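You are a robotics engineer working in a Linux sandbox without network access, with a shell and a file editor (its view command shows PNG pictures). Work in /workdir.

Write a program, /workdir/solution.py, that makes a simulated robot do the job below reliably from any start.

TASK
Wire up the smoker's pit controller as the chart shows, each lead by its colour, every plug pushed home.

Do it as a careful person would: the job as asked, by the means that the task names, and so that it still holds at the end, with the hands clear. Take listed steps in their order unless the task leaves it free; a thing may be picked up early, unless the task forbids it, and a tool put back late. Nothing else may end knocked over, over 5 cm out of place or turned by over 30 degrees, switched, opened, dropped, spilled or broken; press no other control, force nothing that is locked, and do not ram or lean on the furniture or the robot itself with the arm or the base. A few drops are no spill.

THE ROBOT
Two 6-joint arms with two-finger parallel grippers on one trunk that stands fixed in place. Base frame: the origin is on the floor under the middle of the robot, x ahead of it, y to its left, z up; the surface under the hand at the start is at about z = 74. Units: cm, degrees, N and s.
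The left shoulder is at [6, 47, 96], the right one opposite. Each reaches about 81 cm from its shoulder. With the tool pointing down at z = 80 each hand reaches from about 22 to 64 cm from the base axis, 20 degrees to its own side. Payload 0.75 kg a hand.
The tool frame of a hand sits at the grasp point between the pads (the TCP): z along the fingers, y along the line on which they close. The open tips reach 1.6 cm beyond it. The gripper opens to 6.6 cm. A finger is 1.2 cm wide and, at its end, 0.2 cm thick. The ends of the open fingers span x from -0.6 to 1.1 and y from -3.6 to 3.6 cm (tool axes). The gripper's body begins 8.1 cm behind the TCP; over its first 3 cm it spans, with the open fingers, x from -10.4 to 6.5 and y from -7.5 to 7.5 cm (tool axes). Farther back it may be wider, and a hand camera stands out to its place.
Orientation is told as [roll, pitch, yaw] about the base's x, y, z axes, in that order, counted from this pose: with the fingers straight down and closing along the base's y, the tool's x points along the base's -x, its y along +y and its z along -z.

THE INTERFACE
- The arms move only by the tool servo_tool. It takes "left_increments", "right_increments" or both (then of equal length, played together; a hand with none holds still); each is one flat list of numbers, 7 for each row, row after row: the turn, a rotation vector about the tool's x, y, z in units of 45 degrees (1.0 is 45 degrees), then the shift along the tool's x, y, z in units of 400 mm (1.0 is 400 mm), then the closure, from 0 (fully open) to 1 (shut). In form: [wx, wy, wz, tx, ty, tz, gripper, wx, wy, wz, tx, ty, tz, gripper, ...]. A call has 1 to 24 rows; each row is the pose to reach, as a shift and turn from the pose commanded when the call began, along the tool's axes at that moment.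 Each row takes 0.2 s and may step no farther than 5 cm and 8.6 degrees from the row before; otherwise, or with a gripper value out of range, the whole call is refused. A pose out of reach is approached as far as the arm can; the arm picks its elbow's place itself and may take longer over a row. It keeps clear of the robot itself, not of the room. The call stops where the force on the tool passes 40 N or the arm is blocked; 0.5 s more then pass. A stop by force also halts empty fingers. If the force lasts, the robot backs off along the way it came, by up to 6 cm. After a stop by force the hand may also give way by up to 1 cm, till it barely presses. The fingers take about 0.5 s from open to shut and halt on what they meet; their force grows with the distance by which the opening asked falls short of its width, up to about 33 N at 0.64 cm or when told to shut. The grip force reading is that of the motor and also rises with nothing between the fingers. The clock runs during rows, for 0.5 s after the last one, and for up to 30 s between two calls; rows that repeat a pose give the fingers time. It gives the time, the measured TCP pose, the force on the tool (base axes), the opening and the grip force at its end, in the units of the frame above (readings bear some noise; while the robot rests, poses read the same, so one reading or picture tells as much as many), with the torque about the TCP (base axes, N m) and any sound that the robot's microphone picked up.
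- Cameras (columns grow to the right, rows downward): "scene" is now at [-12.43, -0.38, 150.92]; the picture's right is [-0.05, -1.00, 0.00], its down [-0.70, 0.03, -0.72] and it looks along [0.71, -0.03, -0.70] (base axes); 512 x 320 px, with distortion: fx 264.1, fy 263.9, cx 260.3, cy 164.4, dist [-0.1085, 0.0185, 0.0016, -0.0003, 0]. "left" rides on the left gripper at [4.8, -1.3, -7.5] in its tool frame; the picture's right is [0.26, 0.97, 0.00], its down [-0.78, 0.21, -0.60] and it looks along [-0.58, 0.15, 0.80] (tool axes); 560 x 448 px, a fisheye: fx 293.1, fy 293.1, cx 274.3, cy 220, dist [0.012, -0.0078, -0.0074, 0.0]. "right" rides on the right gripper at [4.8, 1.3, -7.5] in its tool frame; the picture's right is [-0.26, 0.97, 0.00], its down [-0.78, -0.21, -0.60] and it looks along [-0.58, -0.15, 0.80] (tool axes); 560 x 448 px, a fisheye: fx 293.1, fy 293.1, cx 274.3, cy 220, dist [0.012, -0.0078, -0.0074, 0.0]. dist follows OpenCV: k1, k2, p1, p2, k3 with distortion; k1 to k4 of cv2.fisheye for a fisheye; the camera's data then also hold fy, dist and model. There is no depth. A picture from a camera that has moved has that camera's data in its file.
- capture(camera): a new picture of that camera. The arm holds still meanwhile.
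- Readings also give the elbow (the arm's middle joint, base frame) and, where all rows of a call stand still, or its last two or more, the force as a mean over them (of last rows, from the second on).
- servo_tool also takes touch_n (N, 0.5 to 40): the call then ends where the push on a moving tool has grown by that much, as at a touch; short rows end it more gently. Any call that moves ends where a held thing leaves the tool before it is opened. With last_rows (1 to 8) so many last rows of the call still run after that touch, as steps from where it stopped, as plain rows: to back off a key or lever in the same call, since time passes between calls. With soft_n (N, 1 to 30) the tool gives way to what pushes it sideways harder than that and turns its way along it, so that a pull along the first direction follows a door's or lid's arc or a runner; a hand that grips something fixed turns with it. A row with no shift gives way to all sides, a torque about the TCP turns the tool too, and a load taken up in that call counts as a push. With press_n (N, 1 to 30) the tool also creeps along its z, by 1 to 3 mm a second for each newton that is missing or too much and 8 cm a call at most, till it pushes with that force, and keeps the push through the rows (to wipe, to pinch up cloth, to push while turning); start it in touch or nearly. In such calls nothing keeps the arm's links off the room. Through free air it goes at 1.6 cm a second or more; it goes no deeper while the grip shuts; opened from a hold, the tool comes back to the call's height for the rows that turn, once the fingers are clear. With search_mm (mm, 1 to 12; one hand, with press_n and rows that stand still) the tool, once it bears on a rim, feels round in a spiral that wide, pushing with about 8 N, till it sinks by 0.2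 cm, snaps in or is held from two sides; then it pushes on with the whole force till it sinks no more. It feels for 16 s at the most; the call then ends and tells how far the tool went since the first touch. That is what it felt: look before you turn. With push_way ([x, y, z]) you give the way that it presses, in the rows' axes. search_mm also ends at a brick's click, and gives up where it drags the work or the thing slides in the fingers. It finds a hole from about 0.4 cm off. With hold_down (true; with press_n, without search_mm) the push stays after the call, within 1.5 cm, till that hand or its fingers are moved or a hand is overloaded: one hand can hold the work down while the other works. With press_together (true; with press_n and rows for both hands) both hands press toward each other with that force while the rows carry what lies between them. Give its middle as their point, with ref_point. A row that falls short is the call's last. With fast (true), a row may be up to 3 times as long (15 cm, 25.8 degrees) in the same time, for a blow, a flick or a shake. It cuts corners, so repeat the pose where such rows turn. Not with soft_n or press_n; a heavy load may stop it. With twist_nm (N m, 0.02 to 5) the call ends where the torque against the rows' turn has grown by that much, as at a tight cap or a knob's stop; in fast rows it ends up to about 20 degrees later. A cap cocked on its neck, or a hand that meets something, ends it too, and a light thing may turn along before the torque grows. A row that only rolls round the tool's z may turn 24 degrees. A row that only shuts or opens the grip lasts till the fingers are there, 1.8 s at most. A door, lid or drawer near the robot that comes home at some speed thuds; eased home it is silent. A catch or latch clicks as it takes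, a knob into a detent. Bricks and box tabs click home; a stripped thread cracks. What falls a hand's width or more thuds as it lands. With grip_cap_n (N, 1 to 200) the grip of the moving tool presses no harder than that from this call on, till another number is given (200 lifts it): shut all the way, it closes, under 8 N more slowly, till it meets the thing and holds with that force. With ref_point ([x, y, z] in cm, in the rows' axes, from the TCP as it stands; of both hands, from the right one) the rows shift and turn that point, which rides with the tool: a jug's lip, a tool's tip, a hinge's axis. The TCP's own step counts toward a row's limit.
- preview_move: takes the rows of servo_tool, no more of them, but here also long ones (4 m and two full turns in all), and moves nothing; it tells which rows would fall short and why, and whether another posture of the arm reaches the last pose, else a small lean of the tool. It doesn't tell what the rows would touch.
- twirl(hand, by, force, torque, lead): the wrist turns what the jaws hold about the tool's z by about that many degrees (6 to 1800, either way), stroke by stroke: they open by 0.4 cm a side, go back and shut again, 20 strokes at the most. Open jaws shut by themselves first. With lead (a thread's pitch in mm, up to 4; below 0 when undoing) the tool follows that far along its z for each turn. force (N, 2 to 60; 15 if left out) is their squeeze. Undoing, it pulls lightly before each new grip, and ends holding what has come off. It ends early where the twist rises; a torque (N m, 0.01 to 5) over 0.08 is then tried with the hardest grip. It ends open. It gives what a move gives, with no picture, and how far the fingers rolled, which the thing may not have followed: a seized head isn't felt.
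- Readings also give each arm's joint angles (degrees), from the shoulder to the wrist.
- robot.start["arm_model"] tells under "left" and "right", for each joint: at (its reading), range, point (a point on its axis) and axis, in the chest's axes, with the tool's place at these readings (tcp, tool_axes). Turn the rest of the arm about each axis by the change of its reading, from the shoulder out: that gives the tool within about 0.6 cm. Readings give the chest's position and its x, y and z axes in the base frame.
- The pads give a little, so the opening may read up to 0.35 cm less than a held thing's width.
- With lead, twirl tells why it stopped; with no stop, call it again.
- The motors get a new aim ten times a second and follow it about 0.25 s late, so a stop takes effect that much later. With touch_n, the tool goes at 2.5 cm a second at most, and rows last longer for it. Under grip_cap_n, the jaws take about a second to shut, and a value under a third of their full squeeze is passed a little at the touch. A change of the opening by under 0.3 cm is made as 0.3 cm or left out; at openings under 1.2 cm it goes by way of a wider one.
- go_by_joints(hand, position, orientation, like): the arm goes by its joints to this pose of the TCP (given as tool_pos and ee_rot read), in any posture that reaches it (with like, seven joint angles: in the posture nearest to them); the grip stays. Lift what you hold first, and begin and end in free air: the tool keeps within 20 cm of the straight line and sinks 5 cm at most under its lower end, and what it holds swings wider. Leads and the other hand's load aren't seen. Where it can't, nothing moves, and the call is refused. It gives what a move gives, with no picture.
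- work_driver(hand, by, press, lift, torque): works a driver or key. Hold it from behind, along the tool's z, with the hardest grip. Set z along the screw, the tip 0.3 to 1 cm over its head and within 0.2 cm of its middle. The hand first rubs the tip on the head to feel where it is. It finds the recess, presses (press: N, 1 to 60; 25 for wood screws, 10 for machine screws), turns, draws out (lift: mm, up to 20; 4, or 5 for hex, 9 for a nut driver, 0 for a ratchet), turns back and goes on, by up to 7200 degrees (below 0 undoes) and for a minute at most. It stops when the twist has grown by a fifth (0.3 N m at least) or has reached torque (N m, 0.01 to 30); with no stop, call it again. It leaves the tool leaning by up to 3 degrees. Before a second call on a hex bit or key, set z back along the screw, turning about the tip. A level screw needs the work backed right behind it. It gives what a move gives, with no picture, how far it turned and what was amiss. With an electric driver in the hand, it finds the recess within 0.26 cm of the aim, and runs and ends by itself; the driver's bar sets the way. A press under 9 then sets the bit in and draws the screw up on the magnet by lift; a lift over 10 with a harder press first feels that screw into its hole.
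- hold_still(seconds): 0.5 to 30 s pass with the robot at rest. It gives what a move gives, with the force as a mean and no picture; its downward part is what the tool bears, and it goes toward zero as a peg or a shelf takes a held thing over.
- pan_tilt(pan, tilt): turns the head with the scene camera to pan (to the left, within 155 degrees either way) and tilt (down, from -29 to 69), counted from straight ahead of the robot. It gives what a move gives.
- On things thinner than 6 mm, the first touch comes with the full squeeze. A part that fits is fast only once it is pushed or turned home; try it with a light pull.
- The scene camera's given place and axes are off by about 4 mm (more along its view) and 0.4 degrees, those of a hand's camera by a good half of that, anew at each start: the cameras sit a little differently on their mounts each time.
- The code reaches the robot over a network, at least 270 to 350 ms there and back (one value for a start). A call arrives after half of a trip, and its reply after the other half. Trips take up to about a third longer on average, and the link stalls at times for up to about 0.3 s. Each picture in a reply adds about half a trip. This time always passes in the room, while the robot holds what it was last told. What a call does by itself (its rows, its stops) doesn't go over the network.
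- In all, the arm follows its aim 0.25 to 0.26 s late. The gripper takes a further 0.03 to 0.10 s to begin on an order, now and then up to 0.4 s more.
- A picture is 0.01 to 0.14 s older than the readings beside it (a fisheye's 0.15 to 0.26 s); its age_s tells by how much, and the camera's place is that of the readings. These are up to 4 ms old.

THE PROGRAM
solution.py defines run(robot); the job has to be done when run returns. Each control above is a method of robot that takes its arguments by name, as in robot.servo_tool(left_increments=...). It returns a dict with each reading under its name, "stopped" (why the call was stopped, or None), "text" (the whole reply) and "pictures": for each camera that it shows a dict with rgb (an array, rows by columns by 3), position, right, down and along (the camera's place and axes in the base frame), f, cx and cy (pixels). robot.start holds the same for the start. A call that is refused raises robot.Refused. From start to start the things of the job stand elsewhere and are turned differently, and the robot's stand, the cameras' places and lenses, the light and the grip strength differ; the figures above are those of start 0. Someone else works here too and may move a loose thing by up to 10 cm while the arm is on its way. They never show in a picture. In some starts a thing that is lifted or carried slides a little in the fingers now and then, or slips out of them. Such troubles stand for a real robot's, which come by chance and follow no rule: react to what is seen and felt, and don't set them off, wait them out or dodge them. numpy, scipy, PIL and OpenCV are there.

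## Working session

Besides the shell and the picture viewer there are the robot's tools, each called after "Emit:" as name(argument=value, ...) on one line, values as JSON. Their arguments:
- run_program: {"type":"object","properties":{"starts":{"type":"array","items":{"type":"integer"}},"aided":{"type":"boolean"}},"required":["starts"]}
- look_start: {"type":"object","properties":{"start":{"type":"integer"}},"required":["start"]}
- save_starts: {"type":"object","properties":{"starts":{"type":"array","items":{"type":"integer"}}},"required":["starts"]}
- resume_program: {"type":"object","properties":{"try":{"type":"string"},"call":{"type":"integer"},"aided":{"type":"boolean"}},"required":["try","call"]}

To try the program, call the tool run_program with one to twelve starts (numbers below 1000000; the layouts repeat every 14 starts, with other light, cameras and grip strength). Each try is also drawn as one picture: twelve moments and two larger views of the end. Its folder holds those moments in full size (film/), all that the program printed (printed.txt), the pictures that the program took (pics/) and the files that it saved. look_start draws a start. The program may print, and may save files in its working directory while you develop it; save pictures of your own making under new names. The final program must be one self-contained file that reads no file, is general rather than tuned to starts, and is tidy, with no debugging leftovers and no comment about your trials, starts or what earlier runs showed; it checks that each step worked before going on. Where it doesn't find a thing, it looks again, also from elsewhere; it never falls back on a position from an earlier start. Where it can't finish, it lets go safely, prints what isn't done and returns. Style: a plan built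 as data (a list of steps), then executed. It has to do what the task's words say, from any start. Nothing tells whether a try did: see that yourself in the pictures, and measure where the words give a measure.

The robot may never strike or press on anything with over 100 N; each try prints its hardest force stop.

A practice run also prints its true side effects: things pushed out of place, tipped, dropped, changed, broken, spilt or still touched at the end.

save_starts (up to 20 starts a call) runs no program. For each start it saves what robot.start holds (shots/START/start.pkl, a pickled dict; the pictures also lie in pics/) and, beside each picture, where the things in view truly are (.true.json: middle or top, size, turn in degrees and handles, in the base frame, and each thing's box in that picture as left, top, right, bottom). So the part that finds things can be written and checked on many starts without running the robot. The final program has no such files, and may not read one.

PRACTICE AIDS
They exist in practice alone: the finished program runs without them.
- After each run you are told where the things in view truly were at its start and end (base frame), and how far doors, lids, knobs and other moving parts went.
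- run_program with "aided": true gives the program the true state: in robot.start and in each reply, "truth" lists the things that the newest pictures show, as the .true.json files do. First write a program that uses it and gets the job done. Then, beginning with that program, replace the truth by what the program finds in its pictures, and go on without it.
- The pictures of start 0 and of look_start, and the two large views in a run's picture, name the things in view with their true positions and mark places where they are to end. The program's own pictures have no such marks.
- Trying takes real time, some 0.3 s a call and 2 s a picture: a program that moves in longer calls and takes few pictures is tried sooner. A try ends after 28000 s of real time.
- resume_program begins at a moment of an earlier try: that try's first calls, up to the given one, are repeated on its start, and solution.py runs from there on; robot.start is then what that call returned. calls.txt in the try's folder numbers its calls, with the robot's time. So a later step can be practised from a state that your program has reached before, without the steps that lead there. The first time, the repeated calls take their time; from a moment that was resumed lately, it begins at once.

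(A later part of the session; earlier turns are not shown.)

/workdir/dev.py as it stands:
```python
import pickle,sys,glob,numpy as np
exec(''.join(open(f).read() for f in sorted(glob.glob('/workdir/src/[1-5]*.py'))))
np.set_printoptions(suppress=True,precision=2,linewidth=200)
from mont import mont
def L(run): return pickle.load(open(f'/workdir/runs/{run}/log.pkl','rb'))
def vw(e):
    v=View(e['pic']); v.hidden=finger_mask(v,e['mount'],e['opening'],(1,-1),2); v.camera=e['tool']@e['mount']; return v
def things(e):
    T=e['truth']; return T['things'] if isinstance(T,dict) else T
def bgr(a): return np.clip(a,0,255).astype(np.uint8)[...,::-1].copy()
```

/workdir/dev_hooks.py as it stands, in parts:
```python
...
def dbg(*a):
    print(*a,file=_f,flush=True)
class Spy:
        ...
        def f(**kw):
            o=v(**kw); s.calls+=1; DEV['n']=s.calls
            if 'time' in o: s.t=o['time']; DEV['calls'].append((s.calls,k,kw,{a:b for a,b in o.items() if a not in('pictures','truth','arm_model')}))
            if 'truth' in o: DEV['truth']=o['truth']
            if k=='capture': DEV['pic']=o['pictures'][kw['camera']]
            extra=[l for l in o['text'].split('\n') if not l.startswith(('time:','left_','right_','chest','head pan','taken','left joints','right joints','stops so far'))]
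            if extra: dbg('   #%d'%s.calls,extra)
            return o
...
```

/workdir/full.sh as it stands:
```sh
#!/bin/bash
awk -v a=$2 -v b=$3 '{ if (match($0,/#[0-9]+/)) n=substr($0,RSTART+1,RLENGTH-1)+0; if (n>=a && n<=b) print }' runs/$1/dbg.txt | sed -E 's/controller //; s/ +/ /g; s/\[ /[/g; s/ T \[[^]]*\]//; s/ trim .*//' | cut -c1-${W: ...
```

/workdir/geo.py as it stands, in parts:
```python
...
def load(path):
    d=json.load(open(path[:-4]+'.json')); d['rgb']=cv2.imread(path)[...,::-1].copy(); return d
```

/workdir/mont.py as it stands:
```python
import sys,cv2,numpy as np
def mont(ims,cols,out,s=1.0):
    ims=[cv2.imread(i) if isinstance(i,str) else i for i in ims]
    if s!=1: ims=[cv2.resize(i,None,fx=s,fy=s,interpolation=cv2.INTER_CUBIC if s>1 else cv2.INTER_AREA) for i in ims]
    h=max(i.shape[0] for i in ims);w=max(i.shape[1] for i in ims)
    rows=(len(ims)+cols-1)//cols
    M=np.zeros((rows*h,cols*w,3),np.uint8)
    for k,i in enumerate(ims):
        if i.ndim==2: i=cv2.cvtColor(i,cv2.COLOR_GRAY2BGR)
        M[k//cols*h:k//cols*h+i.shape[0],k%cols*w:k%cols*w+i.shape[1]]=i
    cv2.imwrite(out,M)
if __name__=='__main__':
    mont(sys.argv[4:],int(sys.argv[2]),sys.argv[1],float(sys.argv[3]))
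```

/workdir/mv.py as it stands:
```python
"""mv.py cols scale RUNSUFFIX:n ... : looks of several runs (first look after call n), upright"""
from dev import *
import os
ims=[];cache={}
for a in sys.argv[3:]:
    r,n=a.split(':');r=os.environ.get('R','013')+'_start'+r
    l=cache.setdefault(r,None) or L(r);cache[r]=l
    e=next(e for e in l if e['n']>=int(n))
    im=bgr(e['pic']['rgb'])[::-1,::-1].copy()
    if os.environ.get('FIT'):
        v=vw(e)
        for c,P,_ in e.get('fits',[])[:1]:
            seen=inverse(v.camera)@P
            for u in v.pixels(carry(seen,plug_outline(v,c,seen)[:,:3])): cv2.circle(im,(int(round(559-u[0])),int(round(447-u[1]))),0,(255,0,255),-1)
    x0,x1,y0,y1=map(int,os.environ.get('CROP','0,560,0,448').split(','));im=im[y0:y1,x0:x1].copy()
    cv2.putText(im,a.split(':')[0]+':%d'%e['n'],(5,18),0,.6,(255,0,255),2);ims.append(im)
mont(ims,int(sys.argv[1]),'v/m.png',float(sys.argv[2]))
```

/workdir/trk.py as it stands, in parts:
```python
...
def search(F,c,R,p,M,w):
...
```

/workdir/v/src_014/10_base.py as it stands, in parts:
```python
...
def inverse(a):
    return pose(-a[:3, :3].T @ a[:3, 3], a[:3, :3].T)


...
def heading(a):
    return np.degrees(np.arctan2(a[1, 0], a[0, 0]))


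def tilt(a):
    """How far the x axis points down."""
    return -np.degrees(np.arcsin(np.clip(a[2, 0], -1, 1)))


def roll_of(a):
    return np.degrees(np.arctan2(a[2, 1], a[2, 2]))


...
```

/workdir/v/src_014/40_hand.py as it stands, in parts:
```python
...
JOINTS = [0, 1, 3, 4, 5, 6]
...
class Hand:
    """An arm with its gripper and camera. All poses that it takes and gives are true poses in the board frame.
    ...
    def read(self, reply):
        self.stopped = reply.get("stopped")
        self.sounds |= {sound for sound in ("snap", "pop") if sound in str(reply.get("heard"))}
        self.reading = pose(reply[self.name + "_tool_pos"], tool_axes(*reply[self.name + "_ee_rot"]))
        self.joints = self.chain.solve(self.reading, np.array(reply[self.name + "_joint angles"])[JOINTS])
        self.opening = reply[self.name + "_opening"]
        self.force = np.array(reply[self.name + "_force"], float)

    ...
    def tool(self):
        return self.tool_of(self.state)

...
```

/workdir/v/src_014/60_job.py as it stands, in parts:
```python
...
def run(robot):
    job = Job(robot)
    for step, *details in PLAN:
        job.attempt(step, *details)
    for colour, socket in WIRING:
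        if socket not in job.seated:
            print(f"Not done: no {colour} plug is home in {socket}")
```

```bash
cd /workdir && R=014 CROP=130,430,60,330 FIT=1 python3 mv.py 4 1.25 34:55 34:59 34:75 34:94 30:55 30:59 30:75 30:92 
```

```text
(no output)
```

View /workdir/v/m.png

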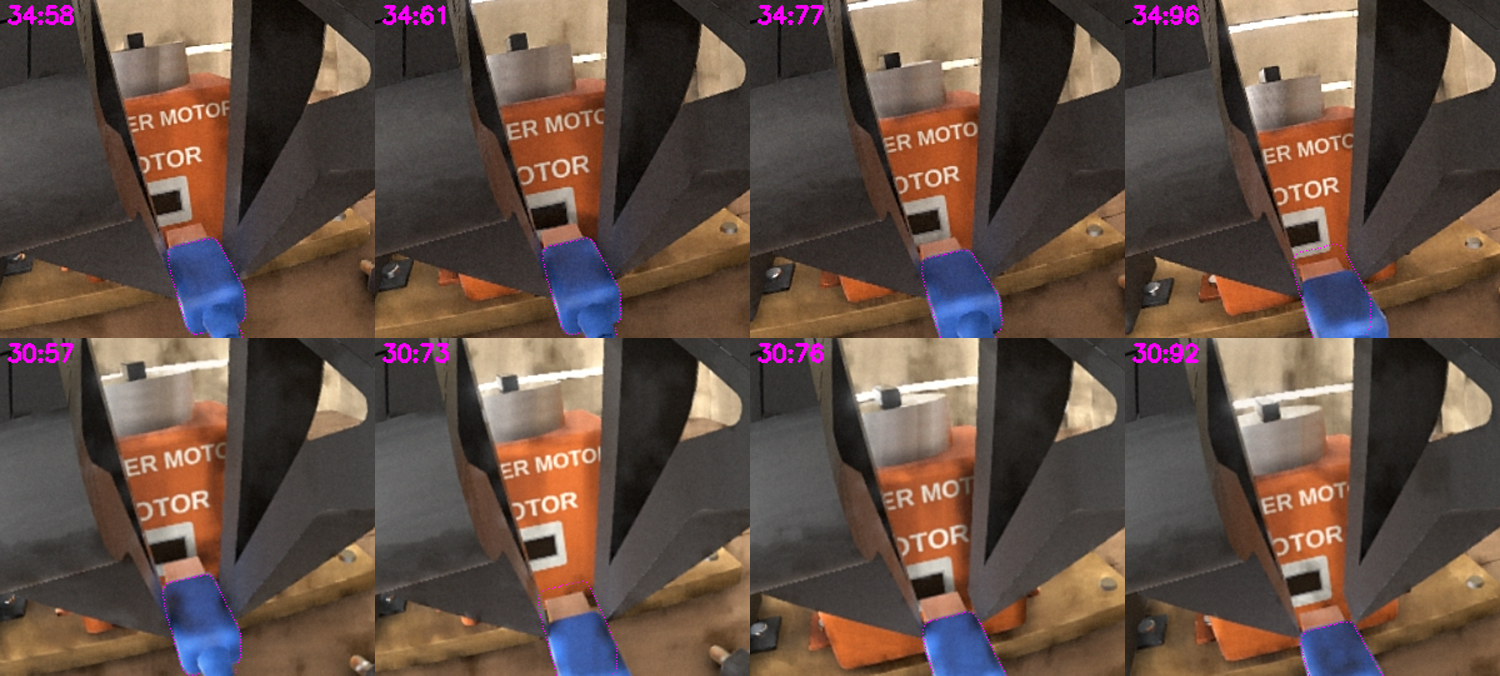

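```bash
cd /workdir && cat > pushes.py <<'EOF'
"""pushes.py RUN [filter] : one line per push_home"""
import sys,re,glob,numpy as np
for d in sorted(glob.glob('runs/%s*'%sys.argv[1]),key=lambda s:int(s.split('start')[1])):
    cur=None;F0=None;fit=''
    for l in open(d+'/dbg.txt'):
        m=re.match(r'#(\d+) t=(\d+) plug_in\((\w+), (.*)\)',l)
        if m: who=m[3][:3]+('C' if 'contr' in m[4] else 'D')
        m=re.search(r'creep err .* F \[([^\]]*)\]',l)
        if m: F0=np.array(m[1].split(),float)
        m=re.search(r' fit \w+ \[([^\]]*)\] (\d+/\d+).*?(true .*) mine',l)
        if m: fit=' '.join(m[3].split()[4:])
        m=re.match(r'#(\d+) t=(\d+) push_home\((\w)',l)
        if m: cur='%s #%s %s %s F0 %d [%s]:'%(d.split('start')[1],m[1],who,m[3],F0[0],fit)
        m=re.search(r'lean (\S+) F \[([^\]]*)\].*tip \[([^\]]*)\](.*)',l)
        if m and cur and float(m[1])>0:
            F=np.array(m[2].split(),float)-F0;t=np.array(m[3].split(),float)
            cur+=' %s|%.2f(%d,%d,%d)%s'%(m[1],t[0],*F,'S' if 'STOP' in m[4] else '')
        if '-> push_home' in l:
            cur+=' '+l.split()[-1]
            if all(re.search(f,cur) for f in sys.argv[2:]): print(cur)
            cur=None
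EOF
python3 pushes.py 013 bluD '^(30|34|29|36) '; python3 pushes.py 014 bluD; python3 pushes.py 014 False | grep -v bluD
```

```text
29 #58 bluD r F0 -3 [1 tilt 4]: 8|0.40(-7,-2,0) 14|0.75(-9,0,-1) 19|1.01(-18,-2,-1) 24|1.38(-19,0,0) True
29 #632 bluD r F0 -10 [0 tilt 2]: 8|0.40(4,2,-2) 14|0.77(-4,0,-3) 19|1.08(-5,1,-3) 24|1.36(-11,0,1) True
30 #58 bluD r F0 -10 [0 tilt 2]: 8|0.34(-1,2,-1) 14|0.69(0,3,-3) 19|0.99(-8,1,-3) 24|1.34(-11,3,1) True
30 #519 bluD r F0 -12 [0 tilt 2]: 8|0.31(0,2,-4) 14|0.74(-1,0,-5) 19|1.01(-11,0,-4) 24|1.42(-12,2,-3) True
34 #64 bluD r F0 -14 [2 tilt 2]: 8|0.40(4,1,-3) 14|0.76(0,2,0) 19|1.06(-5,2,-1) 24|1.34(-9,0,-1) True
36 #62 bluD r F0 -11 [0 tilt 3]: 8|0.50(4,2,-3) 14|0.80(-5,0,-2) 19|1.20(-5,0,-4) True
28 #66 bluD r F0 -7 [0 tilt -3]: 8|0.39(0,3,-1) 14|0.74(-2,7,-2) 19|0.99(-10,4,0) 24|1.38(-15,4,1) True
28 #524 bluD r F0 -7 [-180 tilt -4]: 8|0.37(-1,3,-3) 14|0.73(1,6,-4) 19|0.98(-10,4,-1) 24|1.43(-10,3,-2) True
29 #62 bluD r F0 -9 [0 tilt -3]: 8|0.54(1,2,-2) 14|0.87(-8,0,-4) 19|1.14(-9,0,-5) 24|1.43(-12,1,-1) True
30 #62 bluD r F0 -11 [-1 tilt -1]: 8|0.43(0,1,-1) 14|0.80(-4,0,-1) 19|0.98(-13,-1,0) 24|1.08(-18,0,1) 29|1.24(-24,0,-1) 36|2.15(-13,3,-2) False
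30 #81 bluD r F0 -13 [0 tilt -1]: 8|0.58(0,0,-1) 14|0.96(-8,-1,0) 19|1.06(-13,2,5) 24|1.07(-22,-1,2) 29|1.00(9,2,0)S 36|1.08(-21,1,0) False
30 #100 bluD r F0 -9 [-1 tilt 2]: 8|0.75(4,1,-2) 14|0.99(-7,1,-2) 19|1.06(-18,1,2) 24|0.99(6,4,0)S 29|1.03(-17,3,-2) 36|1.04(-23,3,-2) False
30 #154 bluD r F0 -9 [1 tilt -3]: 8|0.39(1,1,-3) 14|0.78(-4,0,-4) 19|1.08(-8,0,-4) 24|1.44(-12,0,-3) True
31 #66 bluD r F0 -10 [0 tilt -3]: 8|0.45(0,2,-1) 14|0.74(1,4,-3) 19|1.02(-7,2,-3) 24|1.22(-13,3,-3) 29|1.50(-12,6,0) True
32 #66 bluD r F0 -11 [0 tilt -4]: 8|0.53(1,2,0) 14|0.83(-2,2,-1) 19|1.18(-4,3,-5) 24|1.46(-16,1,3) True
33 #64 bluD r F0 -5 [1 tilt -2]: 8|0.50(-4,-1,-3) 14|0.79(-8,0,-2) 19|1.04(-10,1,0) 24|1.35(-15,0,-2) 29|1.76(-17,0,-3) True
34 #66 bluD r F0 -10 [1 tilt -2]: 8|0.49(0,2,-1) 14|0.85(0,4,-1) 19|1.00(-12,2,1) 24|1.15(-16,3,3) 29|1.31(-25,1,0) 36|1.38(8,3,0)S False
34 #85 bluD r F0 -9 [1 tilt 0]: 8|0.55(3,4,-2) 14|0.90(-4,3,-1) 19|1.08(-8,4,0) 24|1.26(-16,2,1) 29|1.65(-15,1,-3) 36|1.80(5,3,0)S False
34 #104 bluD r F0 -9 [0 tilt -2]: 8|0.60(1,2,-1) 14|0.93(-1,3,-1) 19|1.08(-19,0,4) 24|1.09(-25,1,8) 29|1.05(0,3,0) 36|1.04(-4,2,-2) False
34 #160 bluD r F0 -11 [-180 tilt -3]: 8|0.45(-2,2,-3) 14|0.87(-1,2,1) 19|1.36(-4,2,-4) True
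35 #66 bluD r F0 -8 [1 tilt -3]: 8|0.36(-1,1,-1) 14|0.62(-3,2,-5) 19|0.87(-5,2,-3) 24|1.17(-9,2,-7) 29|1.45(-15,4,3) True
36 #66 bluD r F0 -10 [0 tilt -2]: 8|0.41(-2,0,-2) 14|0.78(-3,0,-5) 19|1.05(-9,1,0) 24|1.48(-14,0,-4) True
37 #66 bluD r F0 -7 [0 tilt -5]: 8|0.44(-1,0,-3) 14|0.84(-2,4,-1) 19|1.25(-9,0,-4) 24|1.54(-17,0,0) True
39 #74 bluD r F0 -10 [0 tilt -2]: 8|0.44(4,4,-1) 14|0.83(2,5,0) 19|1.09(-9,3,1) 24|1.43(-12,0,-4) True
41 #68 bluD r F0 -10 [0 tilt -3]: 8|0.45(2,4,0) 14|0.83(0,4,0) 19|1.07(-9,1,-3) 24|1.44(-12,1,0) True
28 #888 bluC r F0 -8 [-5 tilt -1]: 8|0.77(-8,-1,0) 14|1.01(-8,6,-1) 19|1.27(-16,-2,-1) 24|1.29(6,10,0)S 29|1.28(-14,15,-3) 36|1.26(-22,8,-6) False
31 #340 yelC l F0 -16 [-1 tilt -24]: 8|0.12(14,-23,1) 14|0.29(5,-16,-1) False
31 #355 yelC l F0 -14 [-2 tilt -33]: 8|0.39(5,-11,0) 14|0.58(11,-21,-1) 19|0.98(10,-23,-3) 24|1.83(-17,1,-1) 29|1.98(17,-15,-3)S 36|2.45(20,-18,-2)S False
31 #374 yelC l F0 -14 [-1 tilt -88]: 8|1.34(4,-1,0) 14|1.54(-11,0,-1) 19|1.72(1,-19,5) 24|1.65(20,-19,-1)S 29|1.65(19,-20,-1)S 36|1.66(19,-19,-1)S False
31 #393 yelC l F0 -6 [-2 tilt -89]: 8|1.28(-6,5,0) 14|1.65(-6,-5,1) 19|1.69(-7,-12,2) 24|1.63(14,-16,-1)S 29|1.63(12,-13,-2)S 36|1.65(12,-13,-2)S False
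31 #412 yelC l F0 -13 [-2 tilt -89]: 8|1.55(9,-8,-1) 14|1.62(-5,-6,0) 19|1.65(-20,2,2) 24|1.62(20,-20,-1)S 29|1.62(15,-15,-2)S 36|1.68(-10,-17,-2) False
31 #431 yelC l F0 -9 [-2 tilt -89]: 8|1.42(12,-11,-2) 14|1.53(-11,0,-1) 19|1.49(14,-13,-2)S 24|1.57(-17,-1,-4) 29|1.52(14,-15,-3)S 36|1.53(13,-13,-5)S False
31 #450 yelC l F0 -13 [-2 tilt -89]: 8|1.33(19,-20,-2) 14|1.62(-7,-4,1) 19|1.66(-1,-18,4) 24|1.60(19,-22,-3)S 29|1.61(19,-21,-2)S 36|1.62(19,-20,-2)S False
31 #612 blaC r F0 -18 [-1 tilt 4]: 8|0.44(0,4,0) 14|0.73(20,33,5) 19|0.78(10,9,-1)S 24|1.05(8,5,-3)S 29|1.14(7,6,-4)S 36|1.34(4,3,-3)S False
31 #631 blaC r F0 -18 [-1 tilt 10]: 8|0.56(5,11,0) 14|0.89(-5,5,0) 19|0.92(7,6,-1)S 24|0.92(3,1,-2)S 29|0.92(1,0,-1)S 36|0.93(1,-2,-3)S False
32 #368 greC r F0 -3 [30 tilt 0]: 8|0.46(-11,-12,0) 14|0.96(1,17,-2) 19|1.09(-16,1,-1) 24|1.11(10,15,-1)S 29|1.17(-26,-6,-4) 36|1.19(-25,1,-5) False
32 #387 greC r F0 -11 [111 tilt -1]: 8|0.26(5,19,-2) 14|0.73(4,22,-1) 19|0.88(-14,6,1) 24|0.92(-6,23,0) 29|0.90(18,31,0)S 36|1.04(-21,8,-6) False
32 #406 greC r F0 -12 [-100 tilt 0]: 8|0.57(5,17,-1) 14|0.98(2,20,-3) 19|1.09(-17,-1,0) 24|1.12(17,29,-3)S 29|1.19(-7,25,-4) 36|1.22(-23,3,-6) False
32 #425 greC r F0 -10 [80 tilt -1]: 8|0.51(7,21,-3) 14|0.87(3,22,-4) 19|0.99(-14,4,-2) 24|1.05(-15,10,-1) 29|1.12(14,23,-3)S 36|1.17(-11,20,-8) False
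32 #444 greC r F0 -10 [80 tilt -1]: 8|0.59(2,11,-2) 14|1.02(-3,10,-2) 19|1.17(-18,-3,0) 24|1.23(14,27,-3)S 29|1.31(-5,27,-9) 36|1.36(-23,5,-5) False
32 #463 greC r F0 -11 [-175 tilt 0]: 8|0.36(0,8,-2) 14|0.82(3,20,-5) 19|1.03(-10,7,-1) 24|1.11(16,27,-3)S 29|1.20(-4,26,-7) 36|1.22(-10,25,-8) False
32 #482 greC r F0 -11 [97 tilt -3]: 8|0.60(3,14,-1) 14|0.83(-12,0,1) 19|0.89(-4,24,-1) 24|0.92(16,26,-5)S 29|1.03(-9,23,-6) 36|1.11(-7,31,-6) False
33 #104 bluC r F0 -13 [1 tilt -1]: 8|0.65(2,7,-1) 14|0.84(-5,8,0) 19|0.95(-15,1,1) 24|1.10(-5,18,0) 29|1.21(5,3,-5)S 36|2.22(11,12,-1)S False
33 #126 bluC r F0 -12 [4 tilt -5]: 8|1.82(9,10,-1) 14|1.91(-8,6,3) 19|1.85(1,1,-3)S 24|1.93(-6,18,-2) 29|1.85(1,0,-3)S 36|1.88(0,0,-2)S False
39 #274 greD l F0 -8 [0 tilt 0]: 8|0.49(-1,-3,-4) 14|0.94(0,-7,-5) 19|1.22(-8,-11,-1) 24|1.35(-18,-7,1) 29|1.47(-24,-3,0) 36|1.69(-24,-6,-2) False
39 #293 greD l F0 -8 [-1 tilt 1]: 8|0.64(4,-4,-1) 14|0.85(-1,-8,-2) 19|1.12(-11,-6,0) 24|1.27(-14,-7,0) 29|1.69(-11,-8,-4) 36|2.06(9,-6,-6)S False
```

```bash
cd /workdir && cat > an16.py <<'EOF'
"""an16.py RUN filter: tool attitude while pushing"""
from dev import *
import re,subprocess
class R: pass
out=subprocess.run(['python3','pushes.py',*sys.argv[1:]],capture_output=True,text=True).stdout
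cache={}
for line in out.splitlines():
    s,n,who,h=line.split()[:4];n=int(n[1:]);run=sys.argv[1]+'_start'+s
    if run not in cache:
        r=R();r.start=pickle.load(open('shots/%d/start.pkl'%(int(s)%14),'rb'))
        cache={run:(L(run),{c[0]:c for c in pickle.load(open(f'runs/{run}/calls.pkl','rb'))},r)}
    l,C,r=cache[run]
    e=[e for e in l if e['n']<=n][-1];H=Hand(r,e['hand']);H.state=e['state']
    # readings relative to the look
    H.joints=e['joints'];held=inverse(e['tool'])@e['fits'][0][1] if 'fits' in e else np.eye(4)
    ref=C[e['n']-1][3];H.read(ref);q0=np.array(ref[e['hand']+'_joint angles'])[JOINTS]
    txt=''
    for k in range(n,n+5):
        o=C[k][3];q=np.array(o[e['hand']+'_joint angles'])[JOINTS]
        H.joints=e['joints'];T0=H.tool;H.joints=e['joints']+q-q0;P=e['tool']@inverse(T0)@H.tool@held
        txt+=' (%.1f %.1f %.1f)'%(roll_of(P),tilt(P),heading(P))
    print(s,n,who,h,'q',q0.round(),txt,line.split()[-1])
EOF
python3 an16.py 014 bluD; python3 an16.py 013 bluD '^(30|34|29|36) '
```

```text
28 66 bluD r q [ 33.  28. 113. -60.  21.  82.]  (0.1 0.1 -0.2) (-0.1 -0.0 0.1) (0.1 -0.3 0.1) (0.1 -0.3 0.2) (0.3 -0.6 0.2) True
28 524 bluD r q [ 33.  28. 112. -57.  21.  79.]  (0.1 0.1 0.0) (-0.3 0.2 0.2) (-0.2 0.1 0.2) (-0.2 -0.0 0.1) (-0.1 -0.1 0.2) True
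29 62 bluD r q [ 16.  24. 117. -33.  16.  47.]  (0.3 0.1 -0.0) (0.0 -0.1 0.2) (0.1 -0.3 0.5) (0.2 -0.7 0.7) (0.2 -0.9 0.7) True
30 62 bluD r q [ 18.  18. 125. -23.  18.  33.]  (0.1 0.2 0.1) (0.1 -0.2 0.0) (0.2 -0.6 0.2) (0.2 -1.0 0.2) (0.2 -1.1 0.1) False
30 81 bluD r q [ 18.  18. 124. -28.  17.  38.]  (-0.1 0.2 -0.0) (0.0 -0.1 -0.0) (0.2 -0.7 -0.5) (0.0 -0.7 -0.1) (-0.3 -0.5 0.0) False
30 100 bluD r q [ 19.  17. 128. -62.  13.  72.]  (0.1 0.0 0.1) (0.2 -0.6 -0.2) (0.3 -0.9 -0.1) (0.0 -1.0 0.2) (-0.0 -1.0 0.3) False
30 154 bluD r q [ 18.  19. 123. -20.  20.  29.]  (0.1 0.0 0.1) (0.0 -0.3 -0.1) (0.1 -1.0 -0.1) (0.0 -1.4 -0.1) (0.1 -1.7 0.2) True
31 66 bluD r q [ 24.  26. 113. -36.  21.  55.]  (-0.1 0.2 0.1) (-0.0 -0.0 -0.0) (0.2 -0.5 0.2) (0.3 -0.7 0.4) (0.4 -1.0 0.9) True
32 66 bluD r q [ 24.  25. 117. -38.  15.  57.]  (-0.0 0.1 -0.2) (-0.2 -0.4 0.1) (-0.0 -0.7 -0.1) (-0.0 -1.1 0.3) (0.5 -1.6 -0.2) True
33 64 bluD r q [ 30.  27. 114. -67.  19.  91.]  (0.1 0.2 -0.2) (0.4 0.1 -0.4) (0.7 -0.1 -0.4) (0.9 -0.2 -0.7) (1.2 -0.5 -0.6) True
34 66 bluD r q [ 18.  23. 119. -40.  14.  47.]  (0.3 -0.0 0.2) (0.1 -0.3 -0.1) (0.1 -0.6 -0.2) (-0.0 -0.7 -0.1) (-0.3 -0.6 -0.3) False
34 85 bluD r q [ 18.  23. 121. -66.  11.  74.]  (0.1 0.1 -0.1) (0.0 -0.1 0.2) (-0.2 -0.3 0.4) (-0.2 -0.4 0.2) (-0.5 -0.3 -0.1) False
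34 104 bluD r q [ 19.  23. 122. -98.  11. 106.]  (0.2 -0.1 -0.3) (0.2 -0.3 0.1) (0.2 -0.3 0.2) (0.4 -0.3 -0.2) (0.5 -0.1 -0.3) False
34 160 bluD r q [ 18.  25. 113. -23.  22.  31.]  (0.0 0.4 -0.3) (-0.1 0.4 0.0) (-0.1 0.2 0.3) (-0.1 -0.2 0.4) (-0.1 0.1 0.6) True
35 66 bluD r q [ 24.  26. 114. -35.  19.  52.]  (-0.0 -0.1 -0.0) (-0.4 -0.1 -0.1) (-0.7 -0.4 -0.1) (-0.6 -0.4 -0.2) (-0.6 -0.8 -0.2) True
36 66 bluD r q [ 15.  24. 116. -18.  19.  30.]  (0.0 0.4 0.2) (-0.1 0.1 0.0) (0.0 -0.5 -0.0) (0.3 -0.8 0.1) (0.5 -1.4 -0.0) True
37 66 bluD r q [ 26.  25. 116. -52.  16.  64.]  (-0.2 -0.1 0.2) (-0.2 -0.1 0.3) (0.1 -0.5 0.1) (0.3 -0.9 0.0) (0.4 -0.8 -0.1) True
39 74 bluD r q [ 24.  24. 115. -34.  17.  58.]  (-0.0 -0.0 -0.3) (-0.0 0.1 0.2) (0.2 -0.3 0.3) (0.4 -0.3 0.6) (0.6 -0.6 0.9) True
41 68 bluD r q [ 24.  24. 117. -40.  14.  63.]  (0.0 0.2 0.0) (-0.0 -0.0 -0.1) (0.3 -0.3 -0.3) (0.4 -0.3 -0.5) (0.5 -0.6 -0.7) True
29 58 bluD r q [ 16.  24. 117. -33.  15.  45.]  (-0.0 0.3 0.0) (0.1 0.1 -0.3) (0.3 -0.1 0.1) (0.6 -0.3 -0.1) (0.7 -0.7 -0.1) True
29 632 bluD r q [ 15.  25. 114. -20.  20.  32.]  (0.1 -0.1 -0.4) (0.2 -0.0 -0.5) (0.3 -0.2 -0.3) (0.5 -0.5 -0.1) (0.6 -0.7 -0.1) True
30 58 bluD r q [ 17.  20. 123. -19.  21.  28.]  (-0.1 0.0 0.4) (-0.3 -0.1 0.6) (-0.2 -0.5 0.4) (-0.3 -1.1 0.5) (-0.3 -1.5 0.7) True
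30 519 bluD r q [ 17.  21. 119. -12.  26.  20.]  (0.1 0.0 -0.1) (0.3 0.1 -0.3) (0.6 -0.5 -0.6) (0.6 -0.8 -0.8) (0.7 -1.3 -0.8) True
34 64 bluD r q [ 18.  24. 117. -34.  16.  41.]  (0.0 0.3 0.0) (-0.1 0.0 0.1) (-0.0 -0.2 0.4) (-0.1 -0.9 0.6) (-0.0 -1.0 0.7) True
36 62 bluD r q [ 15.  24. 115. -19.  19.  32.]  (0.1 0.4 0.0) (0.0 -0.1 -0.1) (0.1 -0.7 -0.4) (0.4 -1.3 -0.7) (0.3 -1.5 -1.2) True
```

```bash
cd /workdir && python3 - <<'EOF'
from dev import *
for run,ns in(('013_start34',(40,59)),('014_start34',(43,61,96,130,155,200)),('013_start30',(38,53)),('014_start30',(39,57,125,149,195))):
    l=L(run)
    for n in ns:
        e=next(e for e in l if e['n']>=n)
        print(run,e['n'],[{k:v for k,v in t.items() if k in('centre','yaw','tilt','size')} for t in things(e) if t['name']=='blue plug'])
print(things(e)[-1])
EOF
./full.sh 014_start34 108 166 | grep -v -E "creep|look"
```

```text
013_start34 41 [{'centre': [44.2, 1.0, 74.6], 'size': [1.6, 1.3, 5.0], 'yaw': -74.0, 'tilt': 90}, {'centre': [47.0, -8.7, 74.6], 'size': [1.6, 1.3, 5.0], 'yaw': -74.0, 'tilt': 90}]
013_start34 59 [{'centre': [43.6, -1.2, 74.6], 'size': [1.6, 1.3, 5.0], 'yaw': -25.0, 'tilt': 90}, {'centre': [50.3, -37.1, 78.4], 'size': [1.6, 1.3, 5.0], 'yaw': -88.0, 'tilt': 92}]
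014_start34 43 [{'centre': [44.2, 1.0, 74.6], 'size': [1.6, 1.3, 5.0], 'yaw': -74.0, 'tilt': 90}, {'centre': [47.0, -8.7, 74.6], 'size': [1.6, 1.3, 5.0], 'yaw': -74.0, 'tilt': 90}]
014_start34 61 [{'centre': [41.5, -3.8, 74.6], 'size': [1.6, 1.3, 5.0], 'yaw': -21.0, 'tilt': 90}, {'centre': [50.0, -37.1, 78.4], 'size': [1.6, 1.3, 5.0], 'yaw': -89.0, 'tilt': 92}]
014_start34 96 [{'centre': [41.5, -3.8, 74.6], 'size': [1.6, 1.3, 5.0], 'yaw': -21.0, 'tilt': 90}, {'centre': [48.2, -37.0, 78.8], 'size': [1.6, 1.3, 5.0], 'yaw': -89.0, 'tilt': 88}]
014_start34 130 [{'centre': [38.8, -3.8, 74.6], 'size': [1.6, 1.3, 5.0], 'yaw': 157.0, 'tilt': 90}, {'centre': [43.2, -10.5, 74.8], 'size': [1.6, 1.3, 5.0], 'yaw': 93.0, 'tilt': 96}]
014_start34 155 [{'centre': [41.0, -5.0, 74.6], 'size': [1.6, 1.3, 5.0], 'yaw': -20.0, 'tilt': 90}, {'centre': [50.1, -37.0, 78.5], 'size': [1.6, 1.3, 5.0], 'yaw': 90.0, 'tilt': 93}]
014_start34 206 [{'centre': [52.8, -13.4, 78.5], 'size': [1.6, 1.3, 5.0], 'yaw': -90.0, 'tilt': 90}, {'centre': [52.8, -37.0, 78.5], 'size': [1.6, 1.3, 5.0], 'yaw': 90.0, 'tilt': 91}]
013_start30 39 [{'centre': [37.6, 3.0, 74.6], 'size': [1.6, 1.3, 5.0], 'yaw': -74.0, 'tilt': 90}, {'centre': [40.4, -6.6, 74.6], 'size': [1.6, 1.3, 5.0], 'yaw': -74.0, 'tilt': 90}]
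013_start30 53 [{'centre': [37.0, -2.0, 74.6], 'size': [1.6, 1.3, 5.0], 'yaw': -12.0, 'tilt': 90}, {'centre': [45.3, -37.2, 78.4], 'size': [1.6, 1.3, 5.0], 'yaw': -90.0, 'tilt': 92}]
014_start30 39 [{'centre': [37.6, 3.0, 74.6], 'size': [1.6, 1.3, 5.0], 'yaw': -74.0, 'tilt': 90}, {'centre': [40.4, -6.6, 74.6], 'size': [1.6, 1.3, 5.0], 'yaw': -74.0, 'tilt': 90}]
014_start30 57 [{'centre': [34.7, -10.5, 74.7], 'size': [1.6, 1.3, 5.0], 'yaw': -21.0, 'tilt': 89}, {'centre': [45.2, -37.1, 78.6], 'size': [1.6, 1.3, 5.0], 'yaw': -91.0, 'tilt': 91}]
014_start30 126 [{'centre': [35.8, -10.7, 74.6], 'size': [1.6, 1.3, 5.0], 'yaw': -59.0, 'tilt': 90}, {'centre': [39.0, -5.7, 74.8], 'size': [1.6, 1.3, 5.0], 'yaw': -52.0, 'tilt': 82}]
014_start30 149 [{'centre': [45.3, -37.0, 78.6], 'size': [1.6, 1.3, 5.0], 'yaw': -89.0, 'tilt': 93}, {'centre': [29.7, -14.8, 74.9], 'size': [1.6, 1.3, 5.0], 'yaw': 159.0, 'tilt': 84}]
014_start30 201 [{'centre': [47.8, -37.0, 78.5], 'size': [1.6, 1.3, 5.0], 'yaw': -90.0, 'tilt': 89}, {'centre': [47.7, -13.4, 78.5], 'size': [1.6, 1.3, 5.0], 'yaw': 90.0, 'tilt': 89}]
{'name': 'wiring chart', 'centre': [73.3, -9.1, 91.8], 'size': [42.0, 19.3, 35.5], 'yaw': -87.0, 'tilt': 0, 'foot_top_z': [74.0, 109.5]}
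 #108 lean 24 F [-34.6 -1.1 13.3] tip [1.09 -0.03 0.49] 
 #109 lean 29 F [-9.3 0.9 4.3] tip [1.05 -0.03 0.55] 
 #110 lean 36 F [-14.3 -0.5 2.5] tip [1.04 -0.03 0.56] 
 #111 lean -2 F [1.8 0.5 2.7] tip [-0.05 0.55 -0.41] 
 -> push_home False
#111 t=225 withdraw(right, blue)
 fit blue [-0.05 -0.14 0.29 -0.03 2.24 0.49] 20/88 [-5.32 -32.12 0.52] [0.6 2.5 1.2] true [48.3, -37.0, 79.2] 1 tilt 24 mine [48.6, -37.0, 78.8]
 fit blue [-0.48 -0.02 0.4 0.01 28.67 -0.38] 41/70 [-5.75 -32. 0.63] [0.6 28.9 0.6] true [48.3, -37.0, 79.2] 1 tilt 24 mine [48.1, -36.9, 78.9]
 !! insert: the blue plug has turned in the fingers
#115 t=231 put_away(right, blue, [-7.22 -3.68 -3.85] [0. 0. 16.1], [..])
#115 t=231 lay_down(right, blue, [-7.22 -3.68 -3.85] [0. 0. 16.1], [-0.01 0.06 2.05] [179.9 64.9 -179.9])
#119 t=245 let_go(right)
 #120 fingers 2.7 -> 2.69 F [-4.3 -6.3 6.2] q [57. 49. 102. -131. 45. 153.]
#121 t=249 gap_at(right, blue, damper MOTOR, [-0.25 0. 1.91] [-180. 26.3 -180. ])
 fit blue [0. 0. 0. 0. 0. 0.] 0/63 [-1.4 -32. 0. ] [0. 0. 0.] true [43.2, -10.5, 74.8] -177 tilt -6 mine [52.5, -36.9, 78.3]
 fit blue [0. 0. 0. 0. 0. 0.] 0/66 [-2.2 -32. 0. ] [0. 0. 0.] true [43.2, -10.5, 74.8] -177 tilt -6 mine [51.7, -36.9, 78.3]
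 fit blue [0. 0. 0. 0. 0. 0.] 0/51 [-1.4 -32. 0. ] [0. 0. 0.] true [43.2, -10.5, 74.8] -177 tilt -6 mine [52.5, -36.9, 78.2]
 fit blue [0. 0. 0. 0. 0. 0.] 0/51 [-2.2 -32. 0. ] [0. 0. 0.] true [43.2, -10.5, 74.8] -177 tilt -6 mine [51.7, -36.9, 78.2]
 fit blue [0. 0. 0. 0. 0. 0.] 0/49 [-1.4 -32. 0. ] [0. 0. 0.] true [43.2, -10.5, 74.8] -177 tilt -6 mine [52.5, -36.9, 78.2]
 fit blue [0. 0. 0. 0. 0. 0.] 0/51 [-2.2 -32. 0. ] [0. 0. 0.] true [43.2, -10.5, 74.8] -177 tilt -6 mine [51.7, -36.9, 78.2]
#127 t=258 locate(blue, damper MOTOR, [])
#127 t=258 survey(7)
#130 t=266 survey(-7)
 -> locate [-10.95 -5.59 -3.85] [0. 0. 0.]
 -> choose [right [-11.18 -5.59 -2.24] [180. 22. 180.] hold0.0 None]
#133 t=275 examine(right, blue, [-10.95 -5.59 -3.85] [0. 0. 0.], [-11.18 -5.59 -2.24] [180. 22. 180.])
 measured blue 82/138 [-11.02 -5.56 -3.85] [0. 0. 2.4] true [43.2, -10.5, 74.8] -177 tilt -6 mine [43.1, -10.4, 74.4]
 -> examine [-11.02 -5.56 -3.85] [0. 0. 2.4]
 -> choose [right [-11.25 -5.57 -2.24] [180. 22. -177.6] hold0.0 None]
#137 t=282 pick(right, blue, [-11.02 -5.56 -3.85] [0. 0. 2.4], [-11.25 -5.57 -2.24] [180. 22. -177.6], hold0.0)
 fit blue [0.1 -0.05 0.01 -0.53 -0.47 -0.34] 62/62 [-10.92 -5.62 -3.84] [-0.5 -0.5 2.1] true [43.2, -10.5, 74.8] -177 tilt -6 mine [43.2, -10.4, 74.4]
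 #142 fingers 2.7 -> 2.69 F [-7.2 -9.3 4.2] q [53. 41. 89. -34. 40. 69.]
 #145 fingers 0.0 -> 1.48 F [-2.1 -1.9 3.2] q [53. 42. 89. -35. 39. 70.]
#146 t=297 draw_free(right, blue)
#149 t=307 insert(right, blue, damper MOTOR)
 fit blue [-0.06 -0.05 0.12 -0.02 0.2 0.49] 61/72 [-5.36 -32.35 -0.23] [0.1 0.7 0.1] true [48.7, -37.3, 78.4] -180 tilt -3 mine [48.6, -37.2, 78.0]
 fit blue [-0.16 -0.03 0.21 -0.09 0.95 0.3 ] 62/72 [-5.46 -32.33 -0.14] [0. 1.5 -0.1] true [48.7, -37.3, 78.4] -180 tilt -3 mine [48.5, -37.2, 78.1]
 fit blue [-0.08 -0.05 0.13 -0.01 0.36 0.54] 63/72 [-4.01 -32.04 -0.08] [-0.1 0.3 0.1] true [50.1, -37.0, 78.5] -180 tilt -3 mine [50.0, -36.9, 78.2]
 fit blue [-0.18 -0.03 0.22 -0.11 1.04 0.36] 61/72 [-4.11 -32.02 0.01] [-0.2 0.9 -0.1] true [50.1, -37.0, 78.5] -180 tilt -3 mine [49.9, -36.9, 78.3]
#160 t=323 push_home(right, blue)
 #161 lean 8 F [-13.8 -0.8 -1.3] tip [0.45 0.01 -0.1 ] 
 #162 lean 14 F [-12.7 -0.4 3.4] tip [0.87 0.01 -0.1 ] 
 #163 ['heard: snap']
 #163 lean 19 F [-15.8 -0.5 -1.8] tip [1.36 0.02 -0.07] {'snap'} 
 #164 lean -2 F [-10.8 -2.7 4.8] tip [1.37 0.02 -0.07] {'snap'} 
 -> push_home True
#164 t=335 let_go(right)
 #165 fingers 2.7 -> 2.69 F [-11.2 -3.7 3.2] q [17. 28. 107. -20. 25. 27.]
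#166 t=338 gap_at(right, blue, damper MOTOR, [-0.28 -0. 1.56] [180. 21.9 180. ])
```

```bash
cd /workdir && ls && wc -l src/*.py && cat build.sh
```

```text
__pycache__
an1.py
an10.py
an11.py
an12.py
an13.py
an14.py
an15.py
an16.py
an2.py
an3.py
an4.py
an5.py
an6.py
an7.py
an8.py
an9.py
ba0.py
ba1.pkl
ba1.py
ba2.pkl
ba2.py
build.sh
dev.py
dev_hooks.py
dev_job.py
exp1.py
exp2.py
exp3.py
exp4.py
exp5.py
exp_lib.py
fing0.py
fing1.pkl
fing1.py
full.sh
geo.py
kin.py
lib0.py
mont.py
mv.py
ortho.py
pics
plot.py
plugfit0.py
pushes.py
pv.py
runs
shots
show.py
sm.py
solution.py
src
start0
stops.py
sv.py
t1.py
t2.py
t3.py
t4.py
t5.py
t6.py
t7.py
t8.py
tr.sh
trk.py
v
zoom.py
  136 src/10_base.py
  202 src/20_view.py
  168 src/30_plug.py
  300 src/40_hand.py
   19 src/50_scene.py
   83 src/55_grip.py
  461 src/60_job.py
 1369 total
#!/bin/bash
cd /workdir; cat src/*.py "$@" > solution.py; python3 -m py_compile solution.py
```

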